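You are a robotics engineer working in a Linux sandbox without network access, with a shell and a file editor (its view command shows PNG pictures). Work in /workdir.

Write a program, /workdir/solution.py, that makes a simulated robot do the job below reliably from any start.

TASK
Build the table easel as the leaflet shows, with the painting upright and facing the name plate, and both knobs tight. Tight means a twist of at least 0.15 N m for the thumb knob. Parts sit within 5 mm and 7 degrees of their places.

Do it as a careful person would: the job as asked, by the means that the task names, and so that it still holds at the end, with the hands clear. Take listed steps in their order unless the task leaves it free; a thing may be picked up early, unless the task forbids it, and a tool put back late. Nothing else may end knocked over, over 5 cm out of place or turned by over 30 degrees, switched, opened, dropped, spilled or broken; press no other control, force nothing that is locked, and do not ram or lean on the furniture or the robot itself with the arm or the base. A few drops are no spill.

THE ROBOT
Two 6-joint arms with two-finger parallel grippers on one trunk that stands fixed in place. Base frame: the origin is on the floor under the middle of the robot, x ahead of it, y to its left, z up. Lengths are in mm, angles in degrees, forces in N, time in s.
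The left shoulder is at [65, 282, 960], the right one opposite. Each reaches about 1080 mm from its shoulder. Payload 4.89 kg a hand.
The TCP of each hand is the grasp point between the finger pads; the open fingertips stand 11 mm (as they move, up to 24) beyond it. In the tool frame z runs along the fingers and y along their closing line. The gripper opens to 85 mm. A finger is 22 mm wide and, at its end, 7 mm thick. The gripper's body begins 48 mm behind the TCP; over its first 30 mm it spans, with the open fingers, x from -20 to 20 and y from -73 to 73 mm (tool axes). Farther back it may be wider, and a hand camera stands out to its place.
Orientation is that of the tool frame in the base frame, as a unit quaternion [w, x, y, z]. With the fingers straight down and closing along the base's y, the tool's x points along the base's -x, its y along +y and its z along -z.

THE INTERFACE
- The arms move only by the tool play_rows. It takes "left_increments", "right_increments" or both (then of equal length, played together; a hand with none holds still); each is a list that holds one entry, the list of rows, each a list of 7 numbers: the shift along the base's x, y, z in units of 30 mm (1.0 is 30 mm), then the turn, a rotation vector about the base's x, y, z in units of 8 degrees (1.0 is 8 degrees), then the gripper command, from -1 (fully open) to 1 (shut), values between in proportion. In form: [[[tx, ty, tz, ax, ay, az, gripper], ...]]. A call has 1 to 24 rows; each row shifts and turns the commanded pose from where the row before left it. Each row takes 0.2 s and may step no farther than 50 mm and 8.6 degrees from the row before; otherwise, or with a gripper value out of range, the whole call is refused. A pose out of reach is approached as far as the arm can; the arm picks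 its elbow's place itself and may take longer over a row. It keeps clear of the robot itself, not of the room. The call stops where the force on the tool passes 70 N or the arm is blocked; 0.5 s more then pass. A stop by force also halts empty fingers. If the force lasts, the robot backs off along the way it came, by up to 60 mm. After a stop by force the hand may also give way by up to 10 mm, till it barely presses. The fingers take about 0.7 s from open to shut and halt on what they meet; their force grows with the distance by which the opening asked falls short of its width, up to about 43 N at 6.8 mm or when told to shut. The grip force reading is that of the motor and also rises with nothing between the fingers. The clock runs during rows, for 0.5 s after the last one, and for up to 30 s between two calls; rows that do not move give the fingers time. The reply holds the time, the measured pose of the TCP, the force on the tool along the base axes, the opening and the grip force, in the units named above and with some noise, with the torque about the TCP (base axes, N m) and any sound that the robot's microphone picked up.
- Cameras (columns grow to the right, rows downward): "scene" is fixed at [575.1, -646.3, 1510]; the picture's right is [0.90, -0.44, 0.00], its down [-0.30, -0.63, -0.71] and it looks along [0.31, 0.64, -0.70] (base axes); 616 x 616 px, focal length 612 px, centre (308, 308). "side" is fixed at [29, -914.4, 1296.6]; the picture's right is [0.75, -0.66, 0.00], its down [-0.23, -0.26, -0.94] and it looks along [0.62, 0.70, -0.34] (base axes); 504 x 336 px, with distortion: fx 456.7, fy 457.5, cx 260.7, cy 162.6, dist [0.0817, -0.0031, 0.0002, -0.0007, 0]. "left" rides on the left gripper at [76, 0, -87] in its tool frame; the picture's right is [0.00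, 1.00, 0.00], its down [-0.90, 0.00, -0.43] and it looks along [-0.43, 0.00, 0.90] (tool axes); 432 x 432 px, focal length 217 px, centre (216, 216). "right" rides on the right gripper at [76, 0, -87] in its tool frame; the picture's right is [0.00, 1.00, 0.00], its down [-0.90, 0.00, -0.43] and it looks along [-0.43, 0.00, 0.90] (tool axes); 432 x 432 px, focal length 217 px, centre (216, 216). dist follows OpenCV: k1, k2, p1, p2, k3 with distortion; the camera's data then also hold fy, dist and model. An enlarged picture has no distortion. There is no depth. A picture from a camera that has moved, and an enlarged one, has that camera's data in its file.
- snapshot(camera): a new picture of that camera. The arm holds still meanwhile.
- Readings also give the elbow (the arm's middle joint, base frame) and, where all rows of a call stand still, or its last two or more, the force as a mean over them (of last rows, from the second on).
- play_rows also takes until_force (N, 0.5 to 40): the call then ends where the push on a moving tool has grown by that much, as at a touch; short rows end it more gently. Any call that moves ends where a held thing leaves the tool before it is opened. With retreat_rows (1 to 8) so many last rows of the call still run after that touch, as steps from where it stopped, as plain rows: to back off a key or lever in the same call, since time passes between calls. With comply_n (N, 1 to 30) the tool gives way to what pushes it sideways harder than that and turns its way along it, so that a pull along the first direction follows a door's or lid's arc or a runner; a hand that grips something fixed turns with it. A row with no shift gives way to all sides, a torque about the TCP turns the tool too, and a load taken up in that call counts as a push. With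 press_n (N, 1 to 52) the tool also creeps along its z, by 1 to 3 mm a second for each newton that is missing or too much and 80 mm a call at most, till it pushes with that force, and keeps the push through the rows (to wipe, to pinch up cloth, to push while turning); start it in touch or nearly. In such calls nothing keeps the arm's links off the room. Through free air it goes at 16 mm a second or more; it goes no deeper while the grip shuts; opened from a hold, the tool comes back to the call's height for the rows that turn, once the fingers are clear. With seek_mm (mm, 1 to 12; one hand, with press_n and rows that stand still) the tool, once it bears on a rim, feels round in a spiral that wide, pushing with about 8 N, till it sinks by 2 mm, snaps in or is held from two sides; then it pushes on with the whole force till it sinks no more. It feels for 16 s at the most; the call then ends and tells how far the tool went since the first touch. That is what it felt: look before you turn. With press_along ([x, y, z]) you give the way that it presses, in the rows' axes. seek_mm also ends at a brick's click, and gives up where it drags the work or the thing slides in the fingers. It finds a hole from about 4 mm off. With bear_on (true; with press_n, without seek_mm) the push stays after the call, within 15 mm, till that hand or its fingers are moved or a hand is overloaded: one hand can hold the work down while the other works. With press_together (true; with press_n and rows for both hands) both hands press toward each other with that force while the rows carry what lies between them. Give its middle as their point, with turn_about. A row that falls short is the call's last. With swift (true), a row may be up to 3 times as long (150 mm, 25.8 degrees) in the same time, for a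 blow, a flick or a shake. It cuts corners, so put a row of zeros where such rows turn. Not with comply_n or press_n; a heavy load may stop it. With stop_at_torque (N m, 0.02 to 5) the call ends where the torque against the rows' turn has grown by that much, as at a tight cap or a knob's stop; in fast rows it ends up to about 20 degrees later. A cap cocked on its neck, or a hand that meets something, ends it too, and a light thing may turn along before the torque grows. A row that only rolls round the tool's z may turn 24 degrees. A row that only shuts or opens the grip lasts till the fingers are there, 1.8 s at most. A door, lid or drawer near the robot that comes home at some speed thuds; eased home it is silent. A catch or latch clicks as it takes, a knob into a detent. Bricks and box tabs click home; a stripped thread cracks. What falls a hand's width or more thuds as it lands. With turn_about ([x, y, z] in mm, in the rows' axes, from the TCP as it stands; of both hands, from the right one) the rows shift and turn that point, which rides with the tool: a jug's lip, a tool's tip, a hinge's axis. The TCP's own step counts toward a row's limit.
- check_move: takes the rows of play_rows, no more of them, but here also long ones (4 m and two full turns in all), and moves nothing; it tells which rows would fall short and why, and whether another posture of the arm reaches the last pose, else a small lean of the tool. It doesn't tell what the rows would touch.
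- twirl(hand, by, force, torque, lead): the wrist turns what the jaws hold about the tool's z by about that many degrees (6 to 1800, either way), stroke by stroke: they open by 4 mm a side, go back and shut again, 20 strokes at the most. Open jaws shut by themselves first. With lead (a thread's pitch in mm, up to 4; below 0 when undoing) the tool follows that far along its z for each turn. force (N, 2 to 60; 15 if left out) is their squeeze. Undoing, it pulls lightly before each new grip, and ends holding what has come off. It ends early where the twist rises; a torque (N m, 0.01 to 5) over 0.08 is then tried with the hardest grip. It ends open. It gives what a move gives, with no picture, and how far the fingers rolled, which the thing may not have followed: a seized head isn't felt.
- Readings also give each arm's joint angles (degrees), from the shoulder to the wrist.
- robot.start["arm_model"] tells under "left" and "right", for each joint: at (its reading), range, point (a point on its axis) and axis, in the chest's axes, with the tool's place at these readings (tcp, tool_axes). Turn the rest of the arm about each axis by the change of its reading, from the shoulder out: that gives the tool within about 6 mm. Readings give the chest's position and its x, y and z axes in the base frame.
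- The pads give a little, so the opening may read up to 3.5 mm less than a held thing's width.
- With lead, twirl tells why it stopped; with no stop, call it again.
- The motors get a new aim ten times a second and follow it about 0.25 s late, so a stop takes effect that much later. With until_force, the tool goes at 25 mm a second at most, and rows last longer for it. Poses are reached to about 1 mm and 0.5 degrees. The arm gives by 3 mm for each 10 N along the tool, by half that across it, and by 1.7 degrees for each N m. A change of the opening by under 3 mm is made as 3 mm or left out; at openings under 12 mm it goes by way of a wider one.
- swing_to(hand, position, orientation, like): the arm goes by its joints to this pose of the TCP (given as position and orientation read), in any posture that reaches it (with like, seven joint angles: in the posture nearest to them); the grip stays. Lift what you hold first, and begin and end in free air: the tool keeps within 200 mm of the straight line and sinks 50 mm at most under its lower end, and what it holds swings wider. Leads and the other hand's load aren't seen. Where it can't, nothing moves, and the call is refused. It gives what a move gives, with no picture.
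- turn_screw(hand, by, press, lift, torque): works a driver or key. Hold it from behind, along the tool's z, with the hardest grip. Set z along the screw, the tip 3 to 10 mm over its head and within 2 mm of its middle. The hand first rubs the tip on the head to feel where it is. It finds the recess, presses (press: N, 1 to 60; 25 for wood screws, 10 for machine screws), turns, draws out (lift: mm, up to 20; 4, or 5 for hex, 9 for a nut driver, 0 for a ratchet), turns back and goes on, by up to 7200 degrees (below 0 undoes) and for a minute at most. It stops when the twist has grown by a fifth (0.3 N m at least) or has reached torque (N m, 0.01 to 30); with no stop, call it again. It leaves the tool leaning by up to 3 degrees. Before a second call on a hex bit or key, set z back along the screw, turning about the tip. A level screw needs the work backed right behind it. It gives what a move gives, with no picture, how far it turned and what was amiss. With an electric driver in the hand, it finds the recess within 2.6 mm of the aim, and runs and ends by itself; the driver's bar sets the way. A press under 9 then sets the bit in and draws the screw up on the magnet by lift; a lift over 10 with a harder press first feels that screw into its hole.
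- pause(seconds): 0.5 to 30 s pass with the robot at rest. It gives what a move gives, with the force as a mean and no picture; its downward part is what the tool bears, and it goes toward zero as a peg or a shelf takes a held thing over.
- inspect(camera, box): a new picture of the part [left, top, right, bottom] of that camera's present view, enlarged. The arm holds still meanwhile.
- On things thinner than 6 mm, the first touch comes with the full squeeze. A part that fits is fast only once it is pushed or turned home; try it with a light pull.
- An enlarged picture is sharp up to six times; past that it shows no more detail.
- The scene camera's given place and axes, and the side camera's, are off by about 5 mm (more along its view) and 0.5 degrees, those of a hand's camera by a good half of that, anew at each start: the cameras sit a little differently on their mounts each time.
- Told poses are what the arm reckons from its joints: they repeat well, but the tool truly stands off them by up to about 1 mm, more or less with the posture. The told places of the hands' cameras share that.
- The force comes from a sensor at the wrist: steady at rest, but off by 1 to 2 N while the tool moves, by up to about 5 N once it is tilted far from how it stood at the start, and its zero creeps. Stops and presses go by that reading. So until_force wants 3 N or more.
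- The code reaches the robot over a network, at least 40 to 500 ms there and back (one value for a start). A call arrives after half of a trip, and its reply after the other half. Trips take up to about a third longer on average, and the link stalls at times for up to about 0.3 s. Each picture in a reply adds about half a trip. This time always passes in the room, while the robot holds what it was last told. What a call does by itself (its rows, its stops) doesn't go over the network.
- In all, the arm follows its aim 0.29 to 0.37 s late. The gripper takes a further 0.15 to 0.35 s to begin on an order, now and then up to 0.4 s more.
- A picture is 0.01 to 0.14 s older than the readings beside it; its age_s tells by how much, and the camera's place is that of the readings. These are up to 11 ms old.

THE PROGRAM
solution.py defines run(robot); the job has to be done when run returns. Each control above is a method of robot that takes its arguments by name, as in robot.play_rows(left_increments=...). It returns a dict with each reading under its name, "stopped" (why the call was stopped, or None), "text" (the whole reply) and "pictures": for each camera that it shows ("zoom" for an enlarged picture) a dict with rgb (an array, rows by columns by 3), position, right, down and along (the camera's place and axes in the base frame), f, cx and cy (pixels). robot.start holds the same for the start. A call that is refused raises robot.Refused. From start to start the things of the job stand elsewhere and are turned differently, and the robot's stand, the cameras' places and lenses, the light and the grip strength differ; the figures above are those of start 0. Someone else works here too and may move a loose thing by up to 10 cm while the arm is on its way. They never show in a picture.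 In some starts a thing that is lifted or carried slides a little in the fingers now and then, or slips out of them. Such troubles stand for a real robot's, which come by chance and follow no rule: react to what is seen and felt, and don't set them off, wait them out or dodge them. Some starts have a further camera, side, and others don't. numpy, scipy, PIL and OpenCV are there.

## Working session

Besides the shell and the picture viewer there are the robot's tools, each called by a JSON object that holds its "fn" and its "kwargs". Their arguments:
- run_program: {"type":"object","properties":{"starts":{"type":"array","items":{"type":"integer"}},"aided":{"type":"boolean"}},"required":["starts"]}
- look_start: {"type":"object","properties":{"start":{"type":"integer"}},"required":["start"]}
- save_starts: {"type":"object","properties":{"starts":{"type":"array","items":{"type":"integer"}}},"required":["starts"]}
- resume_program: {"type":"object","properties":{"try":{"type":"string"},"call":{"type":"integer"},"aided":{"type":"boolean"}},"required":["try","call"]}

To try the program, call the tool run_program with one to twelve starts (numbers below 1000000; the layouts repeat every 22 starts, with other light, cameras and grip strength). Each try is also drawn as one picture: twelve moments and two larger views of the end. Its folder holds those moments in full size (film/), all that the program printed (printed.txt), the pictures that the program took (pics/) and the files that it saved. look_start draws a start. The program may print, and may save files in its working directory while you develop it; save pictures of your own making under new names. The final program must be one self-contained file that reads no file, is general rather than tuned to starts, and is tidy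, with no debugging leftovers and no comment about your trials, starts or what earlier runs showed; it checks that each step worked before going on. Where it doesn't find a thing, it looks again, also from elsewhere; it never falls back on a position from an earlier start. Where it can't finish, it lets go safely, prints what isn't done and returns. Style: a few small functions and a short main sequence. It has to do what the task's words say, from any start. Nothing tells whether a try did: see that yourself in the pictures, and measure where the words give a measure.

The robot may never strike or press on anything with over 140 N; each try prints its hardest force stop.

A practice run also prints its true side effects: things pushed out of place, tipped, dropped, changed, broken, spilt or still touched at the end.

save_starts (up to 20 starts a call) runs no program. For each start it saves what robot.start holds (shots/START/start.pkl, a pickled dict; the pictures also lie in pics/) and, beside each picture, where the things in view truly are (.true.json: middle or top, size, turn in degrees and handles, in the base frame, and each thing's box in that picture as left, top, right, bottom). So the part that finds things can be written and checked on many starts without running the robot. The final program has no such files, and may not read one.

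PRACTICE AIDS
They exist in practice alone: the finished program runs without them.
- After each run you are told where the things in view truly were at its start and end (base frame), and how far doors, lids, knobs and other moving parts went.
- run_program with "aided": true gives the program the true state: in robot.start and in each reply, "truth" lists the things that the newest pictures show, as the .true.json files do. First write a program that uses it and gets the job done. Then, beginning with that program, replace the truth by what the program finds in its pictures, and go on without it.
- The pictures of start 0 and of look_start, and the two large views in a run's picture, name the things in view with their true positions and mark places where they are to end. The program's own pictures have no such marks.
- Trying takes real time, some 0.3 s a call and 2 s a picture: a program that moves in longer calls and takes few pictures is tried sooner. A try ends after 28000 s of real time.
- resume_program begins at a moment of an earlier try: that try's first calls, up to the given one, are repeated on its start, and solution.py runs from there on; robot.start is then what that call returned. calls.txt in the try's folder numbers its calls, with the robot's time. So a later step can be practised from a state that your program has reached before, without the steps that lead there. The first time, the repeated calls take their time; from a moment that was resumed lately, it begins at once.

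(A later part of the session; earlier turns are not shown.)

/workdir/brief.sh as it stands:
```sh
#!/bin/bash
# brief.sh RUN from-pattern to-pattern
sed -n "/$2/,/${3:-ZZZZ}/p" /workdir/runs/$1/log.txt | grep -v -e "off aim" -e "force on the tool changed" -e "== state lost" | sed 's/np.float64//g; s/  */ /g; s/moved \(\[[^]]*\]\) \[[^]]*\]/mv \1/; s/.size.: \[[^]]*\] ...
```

{"fn": "run_program", "kwargs": {"starts": [138,139,140,141,142,143,144,145,146,147,148,149], "aided": true}}

```text
start 138: the program ran to its end; ended at 919 s after 372 calls; force stops 0; side effects: none; picture: runs/033_start138/film.png
truly, at the start (base frame, mm): easel base middle [864.0, -64.0, 755.0], turned -83.0 degrees; easel post middle [875.0, 229.0, 839.0], turned -98.0 degrees; collar middle [969.0, -42.0, 750.0], turned 66.0 degrees; easel post middle [860.0, 120.0, 839.0], turned -98.0 degrees; collar middle [963.0, 117.0, 750.0], turned -137.0 degrees; easel ledge middle [725.0, 23.0, 749.0], turned 76.0 degrees; panel painting middle [952.0, -377.0, 791.0], turned -86.0 degrees; clamp bar middle [774.0, 275.0, 748.0], turned -102.0 degrees; top rail middle [736.0, -295.0, 746.0], turned 43.0 degrees; sun crest middle [867.0, 175.0, 787.0], turned -98.0 degrees; stamped name plate middle [883.0, -383.0, 765.0], turned -86.0 degrees; thumb knob middle [682.0, -534.0, 750.0], turned -170.0 degrees; thumb knob middle [891.0, -242.0, 750.0], turned -90.0 degrees; post block middle [867.0, 175.0, 753.0], turned -98.0 degrees; panel block middle [918.0, -380.0, 749.0], turned -86.0 degrees
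truly, at the end (base frame, mm): easel base middle [719.0, -19.0, 755.0], turned -83.0 degrees; easel post middle [716.0, 68.0, 839.0], turned -84.0 degrees; collar middle [717.0, 69.0, 780.0], turned 6.0 degrees; easel post middle [736.0, -107.0, 839.0], turned -84.0 degrees; collar middle [737.0, -106.0, 780.0], turned -84.0 degrees; easel ledge middle [726.0, -19.0, 799.0], turned -84.0 degrees; panel painting middle [726.0, -21.0, 841.0], turned -84.0 degrees; clamp bar middle [726.0, -21.0, 885.0], turned -84.0 degrees; top rail middle [736.0, -295.0, 746.0], turned 43.0 degrees; sun crest middle [959.0, 163.0, 746.0], turned -98.0 degrees; stamped name plate middle [883.0, -383.0, 765.0], turned -86.0 degrees; thumb knob middle [682.0, -534.0, 750.0], turned -170.0 degrees; thumb knob middle [891.0, -242.0, 750.0], turned -90.0 degrees
Trying again: the ledge is not where it was.
Trying again: forced drop of painting.
Trying again: forced drop of bar.
Not done: rail, knob 1, knob 2, crest, plate (harness ends here).

start 139: the program ran to its end; ended at 2066 s after 607 calls; force stops 0; side effects: easel collar1 on the floor; picture: runs/033_start139/film.png
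truly, at the start (base frame, mm): easel base middle [907.0, 79.0, 755.0], turned -97.0 degrees; easel post middle [982.0, 405.0, 839.0], turned -117.0 degrees; collar middle [697.0, 11.0, 750.0], turned -169.0 degrees; easel post middle [931.0, 307.0, 839.0], turned -117.0 degrees; collar middle [704.0, 220.0, 750.0], turned 97.0 degrees; easel ledge middle [766.0, 158.0, 749.0], turned -91.0 degrees; panel painting middle [966.0, -211.0, 791.0], turned -116.0 degrees; clamp bar middle [700.0, 403.0, 748.0], turned 89.0 degrees; top rail middle [685.0, -197.0, 746.0], turned 126.0 degrees; sun crest middle [957.0, 356.0, 787.0], turned -117.0 degrees; stamped name plate middle [903.0, -180.0, 765.0], turned -116.0 degrees; thumb knob middle [813.0, -252.0, 750.0], turned -73.0 degrees; thumb knob middle [676.0, -415.0, 750.0], turned 129.0 degrees; panel block middle [934.0, -196.0, 749.0], turned -116.0 degrees
truly, at the end (base frame, mm): easel base middle [721.0, -33.0, 755.0], turned 177.0 degrees; easel post middle [633.0, -36.0, 839.0], turned -93.0 degrees; collar middle [633.0, -36.0, 780.0], turned 178.0 degrees; easel post middle [808.0, -44.0, 839.0], turned -93.0 degrees; collar middle [907.0, -239.0, 10.0], turned -92.0 degrees; easel ledge middle [785.0, 243.0, 749.0], turned -91.0 degrees; panel painting middle [966.0, -211.0, 791.0], turned -116.0 degrees; clamp bar middle [700.0, 403.0, 748.0], turned 89.0 degrees; top rail middle [685.0, -197.0, 746.0], turned 126.0 degrees; sun crest middle [957.0, 356.0, 787.0], turned -117.0 degrees; stamped name plate middle [903.0, -180.0, 765.0], turned -116.0 degrees; thumb knob middle [813.0, -252.0, 750.0], turned -73.0 degrees; thumb knob middle [676.0, -415.0, 750.0], turned 129.0 degrees
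Trying again: the ledge is not where it was.
Trying again: the collar slipped in the fingers.
Not done: collar 2, ledge, painting, bar, rail, knob 1, knob 2, crest, plate (the collar 2 is lost).

start 140: the program ran to its end; ended at 1976 s after 664 calls; force stops 0; side effects: easel rail on the floor; picture: runs/033_start140/film.png
truly, at the start (base frame, mm): easel base middle [884.0, 94.0, 755.0], turned -159.0 degrees; easel post middle [871.0, 381.0, 839.0], turned -68.0 degrees; collar middle [621.0, 164.0, 750.0], turned -175.0 degrees; easel post middle [913.0, 279.0, 839.0], turned -68.0 degrees; collar middle [766.0, 312.0, 750.0], turned -168.0 degrees; easel ledge middle [683.0, -10.0, 749.0], turned -95.0 degrees; panel painting middle [898.0, -227.0, 791.0], turned -96.0 degrees; clamp bar middle [701.0, 331.0, 748.0], turned -93.0 degrees; top rail middle [667.0, -347.0, 746.0], turned -116.0 degrees; sun crest middle [892.0, 330.0, 787.0], turned -68.0 degrees; stamped name plate middle [829.0, -220.0, 765.0], turned -96.0 degrees; thumb knob middle [859.0, -46.0, 750.0], turned -12.0 degrees; thumb knob middle [643.0, -202.0, 750.0], turned 88.0 degrees; post block middle [892.0, 330.0, 753.0], turned -68.0 degrees; panel block middle [863.0, -223.0, 749.0], turned -96.0 degrees
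truly, at the end (base frame, mm): easel base middle [703.0, -21.0, 755.0], turned -116.0 degrees; easel post middle [749.0, 54.0, 839.0], turned -116.0 degrees; collar middle [671.0, -103.0, 780.0], turned 154.0 degrees; easel post middle [672.0, -104.0, 839.0], turned -116.0 degrees; collar middle [749.0, 54.0, 780.0], turned 153.0 degrees; easel ledge middle [711.0, -24.0, 799.0], turned 64.0 degrees; panel painting middle [624.0, -329.0, 743.0], turned -47.0 degrees; clamp bar middle [701.0, 331.0, 748.0], turned -93.0 degrees; top rail middle [168.0, -201.0, 43.0], turned -12.0 degrees; sun crest middle [892.0, 330.0, 787.0], turned -68.0 degrees; stamped name plate middle [840.0, -258.0, 765.0], turned -73.0 degrees; thumb knob middle [859.0, -46.0, 750.0], turned -12.0 degrees; thumb knob middle [643.0, -202.0, 750.0], turned 88.0 degrees
Trying again: forced drop of painting.
Trying again: the painting did not stay where it was put.
Trying again: the painting is out of reach.
Trying again: the painting is out of reach.
Trying again: the painting is out of reach.
Trying again: the painting is out of reach.
Not done: painting, bar, rail, knob 1, knob 2, crest, plate (the same step went wrong six times).

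start 141: the program ran to its end; ended at 1181 s after 456 calls; force stops 0; side effects: none; picture: runs/033_start141/film.png
truly, at the start (base frame, mm): easel base middle [793.0, -10.0, 755.0], turned 96.0 degrees; easel post middle [880.0, 315.0, 839.0], turned -107.0 degrees; collar middle [940.0, 36.0, 750.0], turned -105.0 degrees; easel post middle [848.0, 210.0, 839.0], turned -107.0 degrees; collar middle [908.0, 116.0, 750.0], turned -84.0 degrees; easel ledge middle [678.0, 24.0, 749.0], turned 92.0 degrees; panel painting middle [877.0, -259.0, 791.0], turned -86.0 degrees; clamp bar middle [731.0, 327.0, 748.0], turned -61.0 degrees; top rail middle [634.0, -288.0, 746.0], turned 85.0 degrees; sun crest middle [864.0, 263.0, 787.0], turned -107.0 degrees; stamped name plate middle [807.0, -264.0, 765.0], turned -86.0 degrees; thumb knob middle [994.0, -7.0, 750.0], turned 174.0 degrees; thumb knob middle [689.0, -126.0, 750.0], turned -102.0 degrees; post block middle [864.0, 263.0, 753.0], turned -107.0 degrees; panel block middle [842.0, -261.0, 749.0], turned -86.0 degrees
truly, at the end (base frame, mm): easel base middle [745.0, -35.0, 755.0], turned 121.0 degrees; easel post middle [693.0, 37.0, 839.0], turned -149.0 degrees; collar middle [785.0, -113.0, 780.0], turned -59.0 degrees; easel post middle [784.0, -114.0, 839.0], turned -149.0 degrees; collar middle [693.0, 37.0, 780.0], turned -149.0 degrees; easel ledge middle [738.0, -38.0, 799.0], turned 121.0 degrees; panel painting middle [739.0, -39.0, 841.0], turned 121.0 degrees; clamp bar middle [739.0, -38.0, 885.0], turned -59.0 degrees; top rail middle [634.0, -288.0, 746.0], turned 85.0 degrees; sun crest middle [864.0, 263.0, 787.0], turned -107.0 degrees; stamped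 name plate middle [807.0, -264.0, 765.0], turned -86.0 degrees; thumb knob middle [994.0, -7.0, 750.0], turned 174.0 degrees; thumb knob middle [689.0, -126.0, 750.0], turned -102.0 degrees
Trying again: forced drop of painting.
Trying again: the bar is not where it was.
Trying again: forced drop of bar.
Not done: rail, knob 1, knob 2, crest, plate (harness ends here).

start 142: the program ran to its end; ended at 996 s after 418 calls; force stops 0; side effects: none; picture: runs/033_start142/film.png
truly, at the start (base frame, mm): easel base middle [818.0, 20.0, 755.0], turned 175.0 degrees; easel post middle [805.0, 250.0, 839.0], turned -110.0 degrees; collar middle [934.0, 237.0, 750.0], turned 82.0 degrees; easel post middle [768.0, 146.0, 839.0], turned -110.0 degrees; collar middle [926.0, 440.0, 750.0], turned 56.0 degrees; easel ledge middle [631.0, 60.0, 749.0], turned 90.0 degrees; panel painting middle [925.0, -252.0, 791.0], turned -80.0 degrees; clamp bar middle [738.0, 419.0, 748.0], turned 40.0 degrees; top rail middle [658.0, -310.0, 746.0], turned 90.0 degrees; sun crest middle [787.0, 198.0, 787.0], turned -110.0 degrees; stamped name plate middle [856.0, -264.0, 765.0], turned -80.0 degrees; thumb knob middle [815.0, -447.0, 750.0], turned 53.0 degrees; thumb knob middle [759.0, -207.0, 750.0], turned 154.0 degrees; post block middle [787.0, 198.0, 753.0], turned -110.0 degrees
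truly, at the end (base frame, mm): easel base middle [720.0, -40.0, 755.0], turned 175.0 degrees; easel post middle [805.0, -54.0, 839.0], turned -95.0 degrees; collar middle [631.0, -38.0, 780.0], turned 85.0 degrees; easel post middle [630.0, -36.0, 839.0], turned -95.0 degrees; collar middle [807.0, -55.0, 780.0], turned -5.0 degrees; easel ledge middle [719.0, -46.0, 799.0], turned -5.0 degrees; panel painting middle [718.0, -45.0, 841.0], turned 174.0 degrees; clamp bar middle [716.0, -45.0, 885.0], turned -6.0 degrees; top rail middle [658.0, -310.0, 746.0], turned 90.0 degrees; sun crest middle [787.0, 198.0, 787.0], turned -110.0 degrees; stamped name plate middle [856.0, -264.0, 765.0], turned -80.0 degrees; thumb knob middle [815.0, -447.0, 750.0], turned 53.0 degrees; thumb knob middle [759.0, -207.0, 750.0], turned 154.0 degrees
Trying again: forced drop of painting.
Trying again: forced drop of bar.
Not done: rail, knob 1, knob 2, crest, plate (harness ends here).

start 143: the program ran to its end; ended at 1173 s after 419 calls; force stops 0; side effects: none; picture: runs/033_start143/film.png
truly, at the start (base frame, mm): easel base middle [904.0, 98.0, 755.0], turned 124.0 degrees; easel post middle [993.0, 384.0, 839.0], turned -116.0 degrees; collar middle [708.0, 485.0, 750.0], turned 49.0 degrees; easel post middle [945.0, 285.0, 839.0], turned -116.0 degrees; collar middle [836.0, 463.0, 750.0], turned 58.0 degrees; easel ledge middle [694.0, 179.0, 749.0], turned -62.0 degrees; panel painting middle [921.0, -220.0, 791.0], turned -103.0 degrees; clamp bar middle [738.0, 343.0, 748.0], turned 174.0 degrees; top rail middle [740.0, -264.0, 746.0], turned 65.0 degrees; sun crest middle [969.0, 335.0, 787.0], turned -116.0 degrees; stamped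 name plate middle [853.0, -205.0, 765.0], turned -103.0 degrees; thumb knob middle [711.0, 35.0, 750.0], turned -177.0 degrees; thumb knob middle [652.0, 14.0, 750.0], turned -131.0 degrees
truly, at the end (base frame, mm): easel base middle [719.0, -57.0, 755.0], turned 20.0 degrees; easel post middle [801.0, -20.0, 839.0], turned -70.0 degrees; collar middle [634.0, -80.0, 780.0], turned -70.0 degrees; easel post middle [635.0, -79.0, 839.0], turned -160.0 degrees; collar middle [800.0, -20.0, 780.0], turned 19.0 degrees; easel ledge middle [717.0, -50.0, 799.0], turned 19.0 degrees; panel painting middle [719.0, -49.0, 841.0], turned 20.0 degrees; clamp bar middle [719.0, -49.0, 885.0], turned -160.0 degrees; top rail middle [740.0, -264.0, 746.0], turned 65.0 degrees; sun crest middle [969.0, 335.0, 787.0], turned -116.0 degrees; stamped name plate middle [852.0, -205.0, 765.0], turned -102.0 degrees; thumb knob middle [711.0, 35.0, 750.0], turned -177.0 degrees; thumb knob middle [652.0, 14.0, 750.0], turned -131.0 degrees
Trying again: the base did not follow the hand.
Trying again: forced drop of painting.
Trying again: the painting is out of reach.
Trying again: forced drop of bar.
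Not done: rail, knob 1, knob 2, crest, plate (harness ends here).

start 144: the program ran to its end; ended at 533 s after 259 calls; force stops 0; side effects: none; picture: runs/033_start144/film.png
truly, at the start (base frame, mm): easel base middle [826.0, 41.0, 755.0], turned -109.0 degrees; easel post middle [913.0, 383.0, 839.0], turned -98.0 degrees; collar middle [953.0, -64.0, 750.0], turned 58.0 degrees; easel post middle [898.0, 274.0, 839.0], turned -98.0 degrees; collar middle [683.0, 214.0, 750.0], turned -110.0 degrees; easel ledge middle [695.0, 70.0, 749.0], turned -90.0 degrees; panel painting middle [835.0, -228.0, 791.0], turned -99.0 degrees; clamp bar middle [737.0, 301.0, 748.0], turned -9.0 degrees; top rail middle [651.0, -306.0, 746.0], turned -94.0 degrees; sun crest middle [906.0, 329.0, 787.0], turned -98.0 degrees; stamped name plate middle [765.0, -217.0, 765.0], turned -99.0 degrees; thumb knob middle [617.0, -148.0, 750.0], turned -129.0 degrees; thumb knob middle [636.0, 19.0, 750.0], turned 90.0 degrees; panel block middle [800.0, -223.0, 749.0], turned -99.0 degrees; post block middle [906.0, 329.0, 753.0], turned -98.0 degrees
truly, at the end (base frame, mm): easel base middle [721.0, 0.0, 755.0], turned -78.0 degrees; easel post middle [746.0, -83.0, 839.0], turned -79.0 degrees; collar middle [710.0, 88.0, 780.0], turned 12.0 degrees; easel post middle [712.0, 90.0, 839.0], turned -78.0 degrees; collar middle [746.0, -84.0, 780.0], turned -168.0 degrees; easel ledge middle [728.0, 3.0, 799.0], turned 101.0 degrees; panel painting middle [729.0, 4.0, 841.0], turned -79.0 degrees; clamp bar middle [729.0, 4.0, 885.0], turned -79.0 degrees; top rail middle [651.0, -306.0, 746.0], turned -94.0 degrees; sun crest middle [906.0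, 329.0, 787.0], turned -98.0 degrees; stamped name plate middle [765.0, -217.0, 765.0], turned -99.0 degrees; thumb knob middle [617.0, -148.0, 750.0], turned -129.0 degrees; thumb knob middle [636.0, 19.0, 750.0], turned 90.0 degrees
Trying again: forced drop of bar.
Not done: rail, knob 1, knob 2, crest, plate (harness ends here).

start 145: the program ran to its end; ended at 1124 s after 430 calls; force stops 0; side effects: none; picture: runs/033_start145/film.png
truly, at the start (base frame, mm): easel base middle [841.0, -7.0, 755.0], turned -91.0 degrees; easel post middle [966.0, 363.0, 839.0], turned -117.0 degrees; collar middle [693.0, 249.0, 750.0], turned -63.0 degrees; easel post middle [917.0, 264.0, 839.0], turned -117.0 degrees; collar middle [834.0, 147.0, 750.0], turned -14.0 degrees; easel ledge middle [714.0, 99.0, 749.0], turned 71.0 degrees; panel painting middle [846.0, -283.0, 791.0], turned -71.0 degrees; clamp bar middle [744.0, 401.0, 748.0], turned -26.0 degrees; top rail middle [696.0, -189.0, 746.0], turned -95.0 degrees; sun crest middle [942.0, 313.0, 787.0], turned -117.0 degrees; stamped name plate middle [780.0, -306.0, 765.0], turned -71.0 degrees; thumb knob middle [941.0, -183.0, 750.0], turned 144.0 degrees; thumb knob middle [646.0, -338.0, 750.0], turned -46.0 degrees; panel block middle [813.0, -295.0, 749.0], turned -71.0 degrees
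truly, at the end (base frame, mm): easel base middle [764.0, 0.0, 755.0], turned -62.0 degrees; easel post middle [730.0, 82.0, 839.0], turned -62.0 degrees; collar middle [729.0, 81.0, 780.0], turned -62.0 degrees; easel post middle [813.0, -72.0, 839.0], turned -152.0 degrees; collar middle [812.0, -74.0, 780.0], turned 29.0 degrees; easel ledge middle [771.0, 4.0, 799.0], turned -62.0 degrees; panel painting middle [771.0, 5.0, 841.0], turned -62.0 degrees; clamp bar middle [771.0, 6.0, 885.0], turned -62.0 degrees; top rail middle [696.0, -189.0, 746.0], turned -95.0 degrees; sun crest middle [942.0, 313.0, 787.0], turned -116.0 degrees; stamped name plate middle [780.0, -306.0, 765.0], turned -71.0 degrees; thumb knob middle [941.0, -183.0, 750.0], turned 144.0 degrees; thumb knob middle [646.0, -338.0, 750.0], turned -46.0 degrees
Trying again: forced drop of painting.
Trying again: forced drop of bar.
Not done: rail, knob 1, knob 2, crest, plate (harness ends here).

start 146: the program ran to its end; ended at 769 s after 322 calls; force stops 0; side effects: none; picture: runs/033_start146/film.png
truly, at the start (base frame, mm): easel base middle [803.0, 2.0, 755.0], turned -91.0 degrees; easel post middle [903.0, 307.0, 839.0], turned -98.0 degrees; collar middle [655.0, -142.0, 750.0], turned -136.0 degrees; easel post middle [888.0, 198.0, 839.0], turned -98.0 degrees; collar middle [687.0, 32.0, 750.0], turned 180.0 degrees; easel ledge middle [976.0, -22.0, 749.0], turned 97.0 degrees; panel painting middle [863.0, -301.0, 791.0], turned -76.0 degrees; clamp bar middle [744.0, 366.0, 748.0], turned 97.0 degrees; top rail middle [701.0, -383.0, 746.0], turned -77.0 degrees; sun crest middle [896.0, 253.0, 787.0], turned -98.0 degrees; stamped name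 plate middle [795.0, -318.0, 765.0], turned -76.0 degrees; thumb knob middle [903.0, -474.0, 750.0], turned 130.0 degrees; thumb knob middle [967.0, -357.0, 750.0], turned -14.0 degrees; panel block middle [829.0, -309.0, 749.0], turned -76.0 degrees
truly, at the end (base frame, mm): easel base middle [780.0, -39.0, 755.0], turned -92.0 degrees; easel post middle [786.0, -127.0, 839.0], turned -92.0 degrees; collar middle [790.0, 49.0, 780.0], turned -92.0 degrees; easel post middle [791.0, 49.0, 839.0], turned -92.0 degrees; collar middle [785.0, -127.0, 780.0], turned 179.0 degrees; easel ledge middle [788.0, -40.0, 799.0], turned -92.0 degrees; panel painting middle [788.0, -41.0, 841.0], turned -92.0 degrees; clamp bar middle [788.0, -39.0, 885.0], turned 88.0 degrees; top rail middle [701.0, -383.0, 746.0], turned -77.0 degrees; sun crest middle [896.0, 253.0, 787.0], turned -98.0 degrees; stamped name plate middle [796.0, -318.0, 765.0], turned -76.0 degrees; thumb knob middle [903.0, -474.0, 750.0], turned 130.0 degrees; thumb knob middle [967.0, -357.0, 750.0], turned -14.0 degrees
Trying again: forced drop of bar.
Trying again: the bar slipped in the fingers.
Not done: rail, knob 1, knob 2, crest, plate (harness ends here).

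start 147: the program ran to its end; ended at 1431 s after 516 calls; force stops 0; side effects: none; picture: runs/033_start147/film.png
truly, at the start (base frame, mm): easel base middle [893.0, -42.0, 755.0], turned -10.0 degrees; easel post middle [880.0, 248.0, 839.0], turned -122.0 degrees; collar middle [863.0, 325.0, 750.0], turned 116.0 degrees; easel post middle [822.0, 155.0, 839.0], turned -122.0 degrees; collar middle [850.0, 78.0, 750.0], turned 48.0 degrees; easel ledge middle [768.0, -158.0, 749.0], turned -179.0 degrees; panel painting middle [882.0, -396.0, 791.0], turned -111.0 degrees; clamp bar middle [679.0, 222.0, 748.0], turned 55.0 degrees; top rail middle [668.0, -389.0, 746.0], turned -91.0 degrees; sun crest middle [851.0, 202.0, 787.0], turned -122.0 degrees; stamped name plate middle [817.0, -370.0, 765.0], turned -111.0 degrees; thumb knob middle [730.0, -394.0, 750.0], turned -36.0 degrees; thumb knob middle [746.0, -247.0, 750.0], turned 150.0 degrees; post block middle [851.0, 202.0, 753.0], turned -122.0 degrees; panel block middle [850.0, -383.0, 749.0], turned -111.0 degrees
truly, at the end (base frame, mm): easel base middle [720.0, -40.0, 755.0], turned -10.0 degrees; easel post middle [809.0, -47.0, 839.0], turned -100.0 degrees; collar middle [635.0, -18.0, 780.0], turned 170.0 degrees; easel post middle [635.0, -18.0, 839.0], turned -100.0 degrees; collar middle [809.0, -49.0, 780.0], turned -11.0 degrees; easel ledge middle [722.0, -33.0, 799.0], turned 170.0 degrees; panel painting middle [722.0, -33.0, 841.0], turned -9.0 degrees; clamp bar middle [723.0, -33.0, 885.0], turned -9.0 degrees; top rail middle [625.0, -450.0, 746.0], turned -90.0 degrees; sun crest middle [851.0, 201.0, 787.0], turned -122.0 degrees; stamped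 name plate middle [817.0, -370.0, 765.0], turned -111.0 degrees; thumb knob middle [730.0, -394.0, 750.0], turned -36.0 degrees; thumb knob middle [701.0, -350.0, 750.0], turned 164.0 degrees
Trying again: forced drop of painting.
Trying again: the painting did not stay where it was put.
Trying again: forced drop of bar.
Not done: rail, knob 1, knob 2, crest, plate (harness ends here).

start 148: the program ran to its end; ended at 1220 s after 450 calls; force stops 0; side effects: none; picture: runs/033_start148/film.png
truly, at the start (base frame, mm): easel base middle [801.0, -109.0, 755.0], turned -95.0 degrees; easel post middle [844.0, 287.0, 839.0], turned -87.0 degrees; collar middle [902.0, 112.0, 750.0], turned 107.0 degrees; easel post middle [850.0, 177.0, 839.0], turned -87.0 degrees; collar middle [928.0, 203.0, 750.0], turned -9.0 degrees; easel ledge middle [948.0, -118.0, 749.0], turned 94.0 degrees; panel painting middle [844.0, -332.0, 791.0], turned -76.0 degrees; clamp bar middle [681.0, 190.0, 748.0], turned -146.0 degrees; top rail middle [670.0, -142.0, 746.0], turned -105.0 degrees; sun crest middle [847.0, 232.0, 787.0], turned -87.0 degrees; stamped name plate middle [776.0, -349.0, 765.0], turned -76.0 degrees; thumb knob middle [869.0, -549.0, 750.0], turned -107.0 degrees; thumb knob middle [926.0, -297.0, 750.0], turned -119.0 degrees; panel block middle [810.0, -341.0, 749.0], turned -76.0 degrees; post block middle [847.0, 232.0, 753.0], turned -87.0 degrees
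truly, at the end (base frame, mm): easel base middle [781.0, -20.0, 755.0], turned -66.0 degrees; easel post middle [752.0, 63.0, 839.0], turned -66.0 degrees; collar middle [752.0, 63.0, 780.0], turned -155.0 degrees; easel post middle [825.0, -97.0, 839.0], turned -156.0 degrees; collar middle [824.0, -98.0, 780.0], turned 114.0 degrees; easel ledge middle [789.0, -17.0, 799.0], turned 114.0 degrees; panel painting middle [789.0, -18.0, 841.0], turned -65.0 degrees; clamp bar middle [789.0, -17.0, 885.0], turned 115.0 degrees; top rail middle [670.0, -142.0, 746.0], turned -105.0 degrees; sun crest middle [847.0, 232.0, 787.0], turned -87.0 degrees; stamped name plate middle [775.0, -349.0, 765.0], turned -76.0 degrees; thumb knob middle [869.0, -549.0, 750.0], turned -107.0 degrees; thumb knob middle [926.0, -297.0, 750.0], turned -119.0 degrees
Trying again: forced drop of painting.
Trying again: forced drop of bar.
Not done: rail, knob 1, knob 2, crest, plate (harness ends here).

start 149: the program ran to its end; ended at 980 s after 404 calls; force stops 0; side effects: none; picture: runs/033_start149/film.png
truly, at the start (base frame, mm): easel base middle [930.0, 90.0, 755.0], turned 174.0 degrees; easel post middle [904.0, 361.0, 839.0], turned -89.0 degrees; collar middle [875.0, -12.0, 750.0], turned 117.0 degrees; easel post middle [906.0, 252.0, 839.0], turned -89.0 degrees; collar middle [652.0, 183.0, 750.0], turned -92.0 degrees; easel ledge middle [688.0, -4.0, 749.0], turned -93.0 degrees; panel painting middle [871.0, -195.0, 791.0], turned -126.0 degrees; clamp bar middle [720.0, 321.0, 748.0], turned -132.0 degrees; top rail middle [687.0, -305.0, 746.0], turned 81.0 degrees; sun crest middle [905.0, 307.0, 787.0], turned -89.0 degrees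; stamped name plate middle [814.0, -154.0, 765.0], turned -126.0 degrees; thumb knob middle [803.0, -35.0, 750.0], turned -143.0 degrees; thumb knob middle [802.0, -387.0, 750.0], turned 57.0 degrees; panel block middle [843.0, -174.0, 749.0], turned -126.0 degrees
truly, at the end (base frame, mm): easel base middle [701.0, 39.0, 755.0], turned -127.0 degrees; easel post middle [653.0, -34.0, 839.0], turned -127.0 degrees; collar middle [759.0, 105.0, 780.0], turned 53.0 degrees; easel post middle [759.0, 106.0, 839.0], turned -127.0 degrees; collar middle [654.0, -36.0, 780.0], turned -127.0 degrees; easel ledge middle [707.0, 36.0, 799.0], turned -127.0 degrees; panel painting middle [706.0, 35.0, 841.0], turned -127.0 degrees; clamp bar middle [706.0, 36.0, 885.0], turned -128.0 degrees; top rail middle [699.0, -350.0, 746.0], turned 60.0 degrees; sun crest middle [905.0, 307.0, 787.0], turned -89.0 degrees; stamped name plate middle [813.0, -154.0, 765.0], turned -126.0 degrees; thumb knob middle [795.0, -17.0, 750.0], turned -122.0 degrees; thumb knob middle [802.0, -387.0, 750.0], turned 57.0 degrees
Trying again: forced drop of painting.
Trying again: forced drop of bar.
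Not done: rail, knob 1, knob 2, crest, plate (harness ends here).
```

```bash
cd /workdir; ./brief.sh 033_start139 "== state collar1" | head -40; echo ======; ./brief.sh 033_start140 "FORCED" | head -120
```

```text
======
FORCED DROP painting row 2 of 8 [ 808.81 -102.98 889.14]
Trying again: forced drop of painting.
 TILTED {'name': 'panel painting', 'centre': [797.0, -183.0, 765.0], 'yaw': -96.0, 'tilt': 120, 'foot_top_z': [740.0, 790.0]}
 TILTED {'name': 'stamped name plate', 'centre': [831.0, -220.0, 765.0], 'yaw': -96.0, 'tilt': 10, 'foot_top_z': [748.0, 783.0]}
 stock [((148.2), 'painting'), ((3.6), 'plate'), ((1.6), 'post 1'), ((1.6), 'ledge')] 16 table [ 580. -607.5 1000. 645. ]
 find#42 [207] far painting at [ 809. -103.] -> tilt 15 q 0.44 err [-78. 135.8 20. ] true ([797.0, -183.0, 765.0], 120, 740.0) cpu 26
 find#43 [218] near painting at [719. -47.] -> None true ([797.0, -183.0, 765.0], 120, 740.0) cpu 50
 find#44 [218] far painting at [ 809. -103.] -> None true ([797.0, -183.0, 765.0], 120, 740.0) cpu 97
 find#45 [229] far painting at [ 809. -283.] -> tilt 119 q 0.66 err [ 0. 0.4 -2.5] true ([797.0, -183.0, 765.0], 120, 740.0) cpu 27
 find#46 [241] near painting at [ 797. -183.] -> tilt 120 q 0.60 err [ 0.2 -0.5 -0.1] true ([797.0, -183.0, 765.0], 120, 740.0) cpu 26
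== state reloc46 call 241 t 580.5 real 29
 relocate painting tilt 120 -> slide cpu 0
 shove painting ('right', array([ 855., -196., 810.]), array([-64., 11., 0.])) cpu 0
 find#47 [258] near painting at [ 733. -172.] -> tilt 104 q 0.47 err [ 0.5 -0.5 0. ] true ([782.0, -181.0, 754.0], 104, 740.0) cpu 32
== state reloc47 call 258 t 653.7 real 34
 relocate painting tilt 104 -> slide cpu 0
 shove painting None cpu 0
 slide painting right 27 steps [ 783. -181. 754.] -> [ 761. -388. 754.] turn [0. 0. 0.] cpu 1
 fit#48 [260] t=686 locate painting q=0.89 mv [-0.47 -0.18 -0.66] err [-0.01 -0.64 -0.47] yaw -95.9/-96.0 z[740.0, 767.0]
 fit#49 [265] t=694 slide painting q=0.52 mv [ 1.55 -0.67 -0.1 ] err [ -1.46 -27.01 -1.44] yaw -94.3/-95.0 z[740.0, 767.0]
 fit#50 [270] t=702 slide painting q=0.60 mv [-5.24 -2.12 0.42] err [-11.87 -77.89 -1.96] yaw -91.4/-86.0 z[740.0, 767.0]
 fit#51 [275] t=710 slide painting q=0.65 mv [ 8.57 -5.21 -1.12] err [ 6.18 -117.55 -1.97] yaw -91.6/-66.0 z[740.0, 765.0]
 fit#52 [280] t=717 slide painting q=0.73 mv [ 2.15 -4.36 -0.33] err [ 5.99 -134.4 -1.96] yaw -90.0/-66.0 z[740.0, 765.0]
 fit#53 [285] t=723 slide painting q=0.73 mv [ 2.84 -1.69 0.01] err [ 6.97 -130.98 -2.58] yaw -90.1/-66.0 z[740.0, 765.0]
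 find#54 [296] near painting at [ 764. -390.] -> tilt 98 q 0.17 err [-0.3 0.3 -2.3] true ([757.0, -259.0, 753.0], 98, 740.0) cpu 34
== state reloc54 call 296 t 746.1 real 38
 relocate painting tilt 98 -> slide cpu 0
 slide painting right 18 steps [ 757. -259. 751.] -> [ 769. -402. 751.] turn [0. 0. 0.] cpu 0
 fit#55 [299] t=784 locate painting q=0.68 mv [0.67 0.26 0.94] err [ 0.65 -0.01 -1.42] yaw -64.9/-66.0 z[740.0, 765.0]
 fit#56 [304] t=792 slide painting q=0.53 mv [ 2.14 25.29 0.22] err [11.08 -6.26 -2.6 ] yaw -50.6/-52.0 z[740.0, 765.0]
 find#57 [314] near painting at [ 784. -305.] -> tilt 97 q 0.56 err [ 0.1 0.6 -1.3] true ([773.0, -298.0, 753.0], 98, 740.0) cpu 36
== state reloc57 call 314 t 809.1 real 41
 relocate painting tilt 97 -> slide cpu 0
 slide painting right 10 steps [ 773. -297. 752.] -> [ 774. -389. 752.] turn [0. 0. 0.] cpu 0
 fit#58 [316] t=843 locate painting q=0.72 mv [0.08 2.34 0.15] err [ 0.48 2.5 -1.31] yaw -51.2/-52.0 z[740.0, 765.0]
 fit#59 [321] t=851 slide painting q=0.27 mv [ -8.28 -24.59 0.13] err [-13.42 -54.95 8.75] yaw -69.2/-50.0 z[740.0, 746.0]
 find#60 [332] near painting at [ 775. -378.] -> tilt 90 q 0.60 err [-0.8 -0.3 0. ] true ([773.0, -335.0, 743.0], 90, 740.0) cpu 35
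== state reloc60 call 332 t 871.5 real 44
 relocate painting tilt 90 -> slide cpu 1
 slide painting right 8 steps [ 772. -335. 743.] -> [ 698. -334. 743.] turn [0. 0. 0.] cpu 0
 fit#61 [335] t=910 locate painting q=0.85 mv [ 2.24 0.93 -0.41] err [ 1.42 0.67 -0.52] yaw -50.2/-50.0 z[740.0, 746.0]
 fit#62 [340] t=918 slide painting q=0.84 mv [0.3 1.75 0.36] err [ 1.35 0.58 -0.13] yaw -47.2/-47.0 z[740.0, 746.0]
 fit#63 [345] t=924 slide painting q=0.82 mv [ 1.25 -0.1 -0.05] err [ 1.67 0.59 -0.23] yaw -47.4/-47.0 z[740.0, 746.0]
 find#64 [358] near painting at [ 700. -335.] -> tilt 90 q 0.61 err [-0.2 -0.3 0. ] true ([698.0, -335.0, 743.0], 90, 740.0) cpu 39
== state reloc64 call 358 t 957.9 real 48
 relocate painting tilt 90 -> slide cpu 1
 slide painting right 4 steps [ 698. -335. 743.] -> [ 664. -334. 743.] turn [0. 0. 0.] cpu 0
 fit#65 [361] t=996 locate painting q=0.80 mv [ 0.98 -0.3 -0.09] err [ 0.68 -0.52 -0.23] yaw -47.4/-47.0 z[740.0, 746.0]
 fit#66 [366] t=1003 slide painting q=0.81 mv [ 1.6 -0.43 0.25] err [ 0.41 -0.33 -0.13] yaw -47.5/-47.0 z[740.0, 746.0]
 fit#67 [371] t=1009 slide painting q=0.76 mv [ 0.46 -0.2 0.15] err [ 1.23 -0.06 -0.03] yaw -47.6/-47.0 z[740.0, 746.0]
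 find#68 [385] near painting at [ 664. -334.] -> None true ([663.0, -334.0, 743.0], 90, 740.0) cpu 57
Trying again: the painting did not stay where it was put.
 TILTED {'name': 'panel painting', 'centre': [663.0, -334.0, 743.0], 'yaw': -47.0, 'tilt': 90, 'foot_top_z': [740.0, 746.0]}
 stock [((265.8), 'painting'), ((1.8), 'ledge'), ((1.5), 'post 1'), ((1.4), 'panel block')] 16 table [ 580. -607.5 1000. 645. ]
 find#70 [411] far painting at [ 664. -334.] -> tilt 90 q 0.77 err [-0. -0.5 0. ] true ([663.0, -334.0, 743.0], 90, 740.0) cpu 29
 find#71 [422] near painting at [ 663. -335.] -> tilt 90 q 0.65 err [-0.2 -0.5 0. ] true ([663.0, -334.0, 743.0], 90, 740.0) cpu 33
== state reloc71 call 422 t 1179.5 real 56
 relocate painting tilt 90 -> slide cpu 1
 slide painting right 5 steps [ 663. -335. 743.] -> [ 623. -327. 743.] turn [0. 0. 0.] cpu 0
 fit#72 [425] t=1219 locate painting q=0.98 mv [ 0.46 2.07 -0.04] err [ 0.3 1.53 -0.62] yaw -47.2/-47.0 z[740.0, 746.0]
 [429] heard: ['heard: thud']
 fit#73 [430] t=1226 slide painting q=0.86 mv [ 2.14 -0.1 0.1 ] err [0.6 1.62 0.09] yaw -47.3/-47.0 z[740.0, 746.0]
 fit#74 [435] t=1232 slide painting q=0.86 mv [ 0.89 -0.05 -0.17] err [ 0.37 1.65 -0.07] yaw -47.3/-47.0 z[740.0, 746.0]
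 find#75 [449] near painting at [ 624. -328.] -> tilt 90 q 0.64 err [-0.7 -0.4 0. ] true ([624.0, -329.0, 743.0], 90, 740.0) cpu 28
== state reloc75 call 449 t 1261.1 real 58
 relocate painting tilt 90 -> slide cpu 1
Trying again: the painting is out of reach.
 TILTED {'name': 'panel painting', 'centre': [624.0, -329.0, 743.0], 'yaw': -47.0, 'tilt': 90, 'foot_top_z': [740.0, 746.0]}
 TILTED {'name': 'top rail', 'centre': [166.0, -200.0, 44.0], 'yaw': -15.0, 'tilt': 23, 'foot_top_z': [0.0, 88.0]}
 stock [((833.6), 'rail'), ((300.9), 'painting'), ((1.7), 'ledge'), ((1.5), 'post 1')] 16 table [ 580. -607.5 1000. 645. ]
 find#77 [490] far painting at [ 650. -329.] -> tilt 90 q 0.80 err [-0.6 -0.7 0. ] true ([624.0, -329.0, 743.0], 90, 740.0) cpu 23
 find#78 [502] near painting at [ 623. -330.] -> tilt 90 q 0.59 err [-0.3 -1.2 0. ] true ([624.0, -329.0, 743.0], 90, 740.0) cpu 23
== state reloc78 call 502 t 1432.2 real 63
 relocate painting tilt 90 -> slide cpu 1
Trying again: the painting is out of reach.
 TILTED {'name': 'panel painting', 'centre': [624.0, -329.0, 743.0], 'yaw': -47.0, 'tilt': 90, 'foot_top_z': [740.0, 746.0]}
 TILTED {'name': 'top rail', 'centre': [166.0, -200.0, 44.0], 'yaw': -15.0, 'tilt': 23, 'foot_top_z': [0.0, 88.0]}
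 stock [((833.6), 'rail'), ((300.8), 'painting'), ((1.6), 'ledge'), ((1.5), 'post 1')] 16 table [ 580. -607.5 1000. 645. ]
 find#80 [542] far painting at [ 650. -330.] -> tilt 90 q 0.74 err [-0.6 -0.8 0. ] true ([624.0, -329.0, 743.0], 90, 740.0) cpu 19
 find#81 [554] near painting at [ 623. -330.] -> tilt 90 q 0.66 err [-0.6 -0.7 0. ] true ([624.0, -329.0, 743.0], 90, 740.0) cpu 24
== state reloc81 call 554 t 1594.5 real 67
 relocate painting tilt 90 -> slide cpu 1
Trying again: the painting is out of reach.
 TILTED {'name': 'panel painting', 'centre': [624.0, -329.0, 743.0], 'yaw': -47.0, 'tilt': 90, 'foot_top_z': [740.0, 746.0]}
 TILTED {'name': 'top rail', 'centre': [167.0, -200.0, 44.0], 'yaw': -14.0, 'tilt': 23, 'foot_top_z': [0.0, 87.0]}
 stock [((833.7), 'rail'), ((301.0), 'painting'), ((1.6), 'ledge'), ((1.5), 'post 1')] 16 table [ 580. -607.5 1000. 645. ]
 find#83 [595] far painting at [ 650. -330.] -> tilt 90 q 0.81 err [-0.5 -0.7 0. ] true ([624.0, -329.0, 743.0], 90, 740.0) cpu 25
 find#84 [607] near painting at [ 623. -330.] -> tilt 90 q 0.68 err [-0.5 -0.9 0. ] true ([624.0, -329.0, 743.0], 90, 740.0) cpu 24
== state reloc84 call 607 t 1765.5 real 71
 relocate painting tilt 90 -> slide cpu 1
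Trying again: the painting is out of reach.
 TILTED {'name': 'panel painting', 'centre': [624.0, -329.0, 743.0], 'yaw': -47.0, 'tilt': 90, 'foot_top_z': [740.0, 746.0]}
 TILTED {'name': 'top rail', 'centre': [167.0, -201.0, 43.0], 'yaw': -13.0, 'tilt': 24, 'foot_top_z': [0.0, 87.0]}
 stock [((833.2), 'rail'), ((300.9), 'painting'), ((1.8), 'post 1'), ((1.7), 'ledge')] 16 table [ 580. -607.5 1000. 645. ]
 find#86 [647] far painting at [ 650. -330.] -> tilt 90 q 0.75 err [-0.8 -0.8 0. ] true ([624.0, -329.0, 743.0], 90, 740.0) cpu 26
 find#87 [660] near painting at [ 623. -330.] -> tilt 90 q 0.66 err [-0.8 -0.7 0. ] true ([624.0, -329.0, 743.0], 90, 740.0) cpu 26
Not done: painting, bar, rail, knob 1, knob 2, crest, plate (the same step went wrong six times).
```

```bash
cd /workdir; ./brief.sh 033_start139 "== state post2" | head -30; echo ======;  ./brief.sh 033_start143 "FORCED DROP painting" "FORCED DROP bar" | grep -v "fit#" | head -40; echo =====; ./brief.sh 033_start138 "== state site" | grep -v "fit#" | head -70
```

```text
======
FORCED DROP painting row 2 of 19 [ 886.92 -170.58 890.34]
Trying again: forced drop of painting.
 stock [((22.1), 'painting'), ((2.0), 'panel block'), ((1.9), 'plate'), ((1.7), 'rail')] 16 table [ 580. -555. 1023.25 695. ]
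 find#45 [216] far painting at [ 887. -171.] -> tilt 5 q 0.59 err [ 13.5 -11.2 -10.4] true ([910.0, -203.0, 803.0], 0, 758.0) cpu 24
 find#46 [226] near painting at [ 924. -214.] -> None true ([910.0, -203.0, 803.0], 0, 758.0) cpu 48
 find#47 [226] far painting at [ 887. -171.] -> None true ([910.0, -203.0, 803.0], 0, 758.0) cpu 101
 find#48 [235] far painting at [ 887. -351.] -> tilt 46 q 0.75 err [ 87.6 -66.1 -26.9] true ([910.0, -203.0, 803.0], 0, 758.0) cpu 23
 find#49 [243] near painting at [ 998. -269.] -> None true ([910.0, -203.0, 803.0], 0, 758.0) cpu 51
 find#50 [243] far painting at [ 887. -351.] -> None true ([910.0, -203.0, 803.0], 0, 758.0) cpu 97
 find#51 [254] far painting at [887. 9.] -> None true ([910.0, -203.0, 803.0], 0, 758.0) cpu 58
 find#52 [266] far painting at [ 707. -171.] -> tilt 42 q 0.34 err [-190.5 123.8 -27.4] true ([910.0, -203.0, 803.0], 0, 758.0) cpu 35
 find#53 [275] near painting at [719. -79.] -> tilt 41 q 0.71 err [-188.1 120.9 -29.6] true ([910.0, -203.0, 803.0], 0, 758.0) cpu 37
== state reloc53 call 275 t 737.7 real 43
 relocate painting tilt 41 -> slide cpu 1
 shove painting None cpu 2
Trying again: the painting is out of reach.
 stock [((22.2), 'painting'), ((2.0), 'panel block'), ((1.8), 'base'), ((1.7), 'rail')] 16 table [ 580. -555. 1023.25 695. ]
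 find#55 [306] far painting at [722. -82.] -> tilt 0 q 0.61 err [ 9.7 -20.9 -3.4] true ([910.0, -203.0, 803.0], 0, 758.0) cpu 36
 find#56 [315] near painting at [ 920. -224.] -> tilt 0 q 0.49 err [ 0.5 -0. -0.6] true ([910.0, -203.0, 803.0], 0, 758.0) cpu 39
 pick painting right lean 0 w 6 cost 0.0 at [ 910.52 -203.04 757.41] -93
  pecks 10.1
 shortfall 14.4
  pecks 1.5
 shortfall 2.4
== state painting call 341 t 964.8 real 52
 pick bar left lean 1 w 28 cost 0.0 at [738.04 344.01 741.02] 174
 [351] heard: ['heard: thud']
FORCED DROP bar row 5 of 17 [ 757.41 251.41 1015.22]
=====
== state site call 85 t 244.1 real 10
 pick post left lean 1 w 14 cost 0.0 at [861.34 119.58 745.43] -97
  pecks 1.3
 shortfall 1.3
== state post 1 call 107 t 276.6 real 11
 pick post left lean 1 w 14 cost 0.0 at [875.65 228.64 745.9 ] -97
  pecks 1.8
 shortfall 1.6
== state post 2 call 128 t 304.5 real 12
 pick collar left lean 42 w 28 cost 4.2 at [965.21 116.05 740.12] 42
  pecks 0.9
 shortfall 0.8
== state collar 1 call 149 t 343.1 real 13
 pick collar right lean 35 w 28 cost 3.5 at [970.56 -43.2 739.98] 65
  pecks 0.2
 shortfall 0.4
== state collar 2 call 171 t 388.8 real 15
 pick ledge left lean 0 w 42 cost 1.0 at [700. 325. 740.] 90
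  pecks 0.1
 shortfall 0.7
== state ledge call 196 t 438.0 real 16
 pick painting right lean 1 w 6 cost 0.0 at [ 951.98 -379.78 747.27] -87
 [207] heard: ['heard: thud']
FORCED DROP painting row 5 of 20 [ 880.85 -317.82 1037.44]
Trying again: forced drop of painting.
 stock [((47.5), 'painting'), ((2.3), 'post 2'), ((2.0), 'base'), ((2.0), 'bar')] 16 table [ 630. -700. 1000.44 545. ]
 find#47 [235] far painting at [ 881. -318.] -> tilt 0 q 0.93 err [ 0.2 -1.9 0.1] true ([905.0, -380.0, 803.0], 0, 758.0) cpu 26
 find#48 [244] near painting at [ 905. -382.] -> tilt 0 q 0.90 err [ 0.1 -1.5 0.3] true ([905.0, -380.0, 803.0], 0, 758.0) cpu 24
 pick painting right lean 0 w 6 cost 0.0 at [ 905.09 -381.45 758.33] -86
  pecks 4.1
 shortfall 3.4
  pecks 2.1
 shortfall 2.8
== state painting call 269 t 621.5 real 26
 pick bar left lean 1 w 28 cost 0.0 at [776.03 274.6 739.47] 78
 [279] heard: ['heard: thud']
FORCED DROP bar row 16 of 36 [ 770.5 137.96 1012.72]
Trying again: forced drop of bar.
 TILTED {'name': 'clamp bar', 'centre': [802.0, 138.0, 754.0], 'yaw': 107.0, 'tilt': 90, 'foot_top_z': [740.0, 768.0]}
 TILTED {'name': 'sun crest', 'centre': [959.0, 163.0, 746.0], 'yaw': -98.0, 'tilt': 91, 'foot_top_z': [739.0, 753.0]}
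 stock [((260.6), 'bar'), ((100.0), 'crest'), ((3.1), 'post 2'), ((3.1), 'painting')] 16 table [ 630. -700. 1000.44 545. ]
 find#59 [309] far bar at [771. 138.] -> tilt 90 q 0.72 err [ 0.7 -0.9 0. ] true ([802.0, 138.0, 754.0], 90, 740.0) cpu 25
 find#60 [321] near bar at [804. 138.] -> tilt 90 q 0.89 err [ 1. -0.3 0. ] true ([802.0, 138.0, 754.0], 90, 740.0) cpu 34
== state reloc60 call 321 t 771.1 real 36
 relocate bar tilt 90 -> (50, array([786., 310., 751.])) cpu 1
 pick bar left lean 30 w 16 cost 13.3 at [810.65 140.02 754. ] -73
 put down; painting true ([726.0, -21.0, 841.0], 0, [796.0, 886.0])
 find#64 [344] near bar at [781. 310.] -> tilt 0 q 0.78 err [1. 0. 0.] true ([790.0, 309.0, 748.0], 0, 740.0) cpu 39
 pick bar left lean 0 w 28 cost 0.0 at [791.05 309.01 740. ] -90
  pecks 0.8
 shortfall 0.5
== state bar call 368 t 911.2 real 41
Not done: rail, knob 1, knob 2, crest, plate (harness ends here).
```

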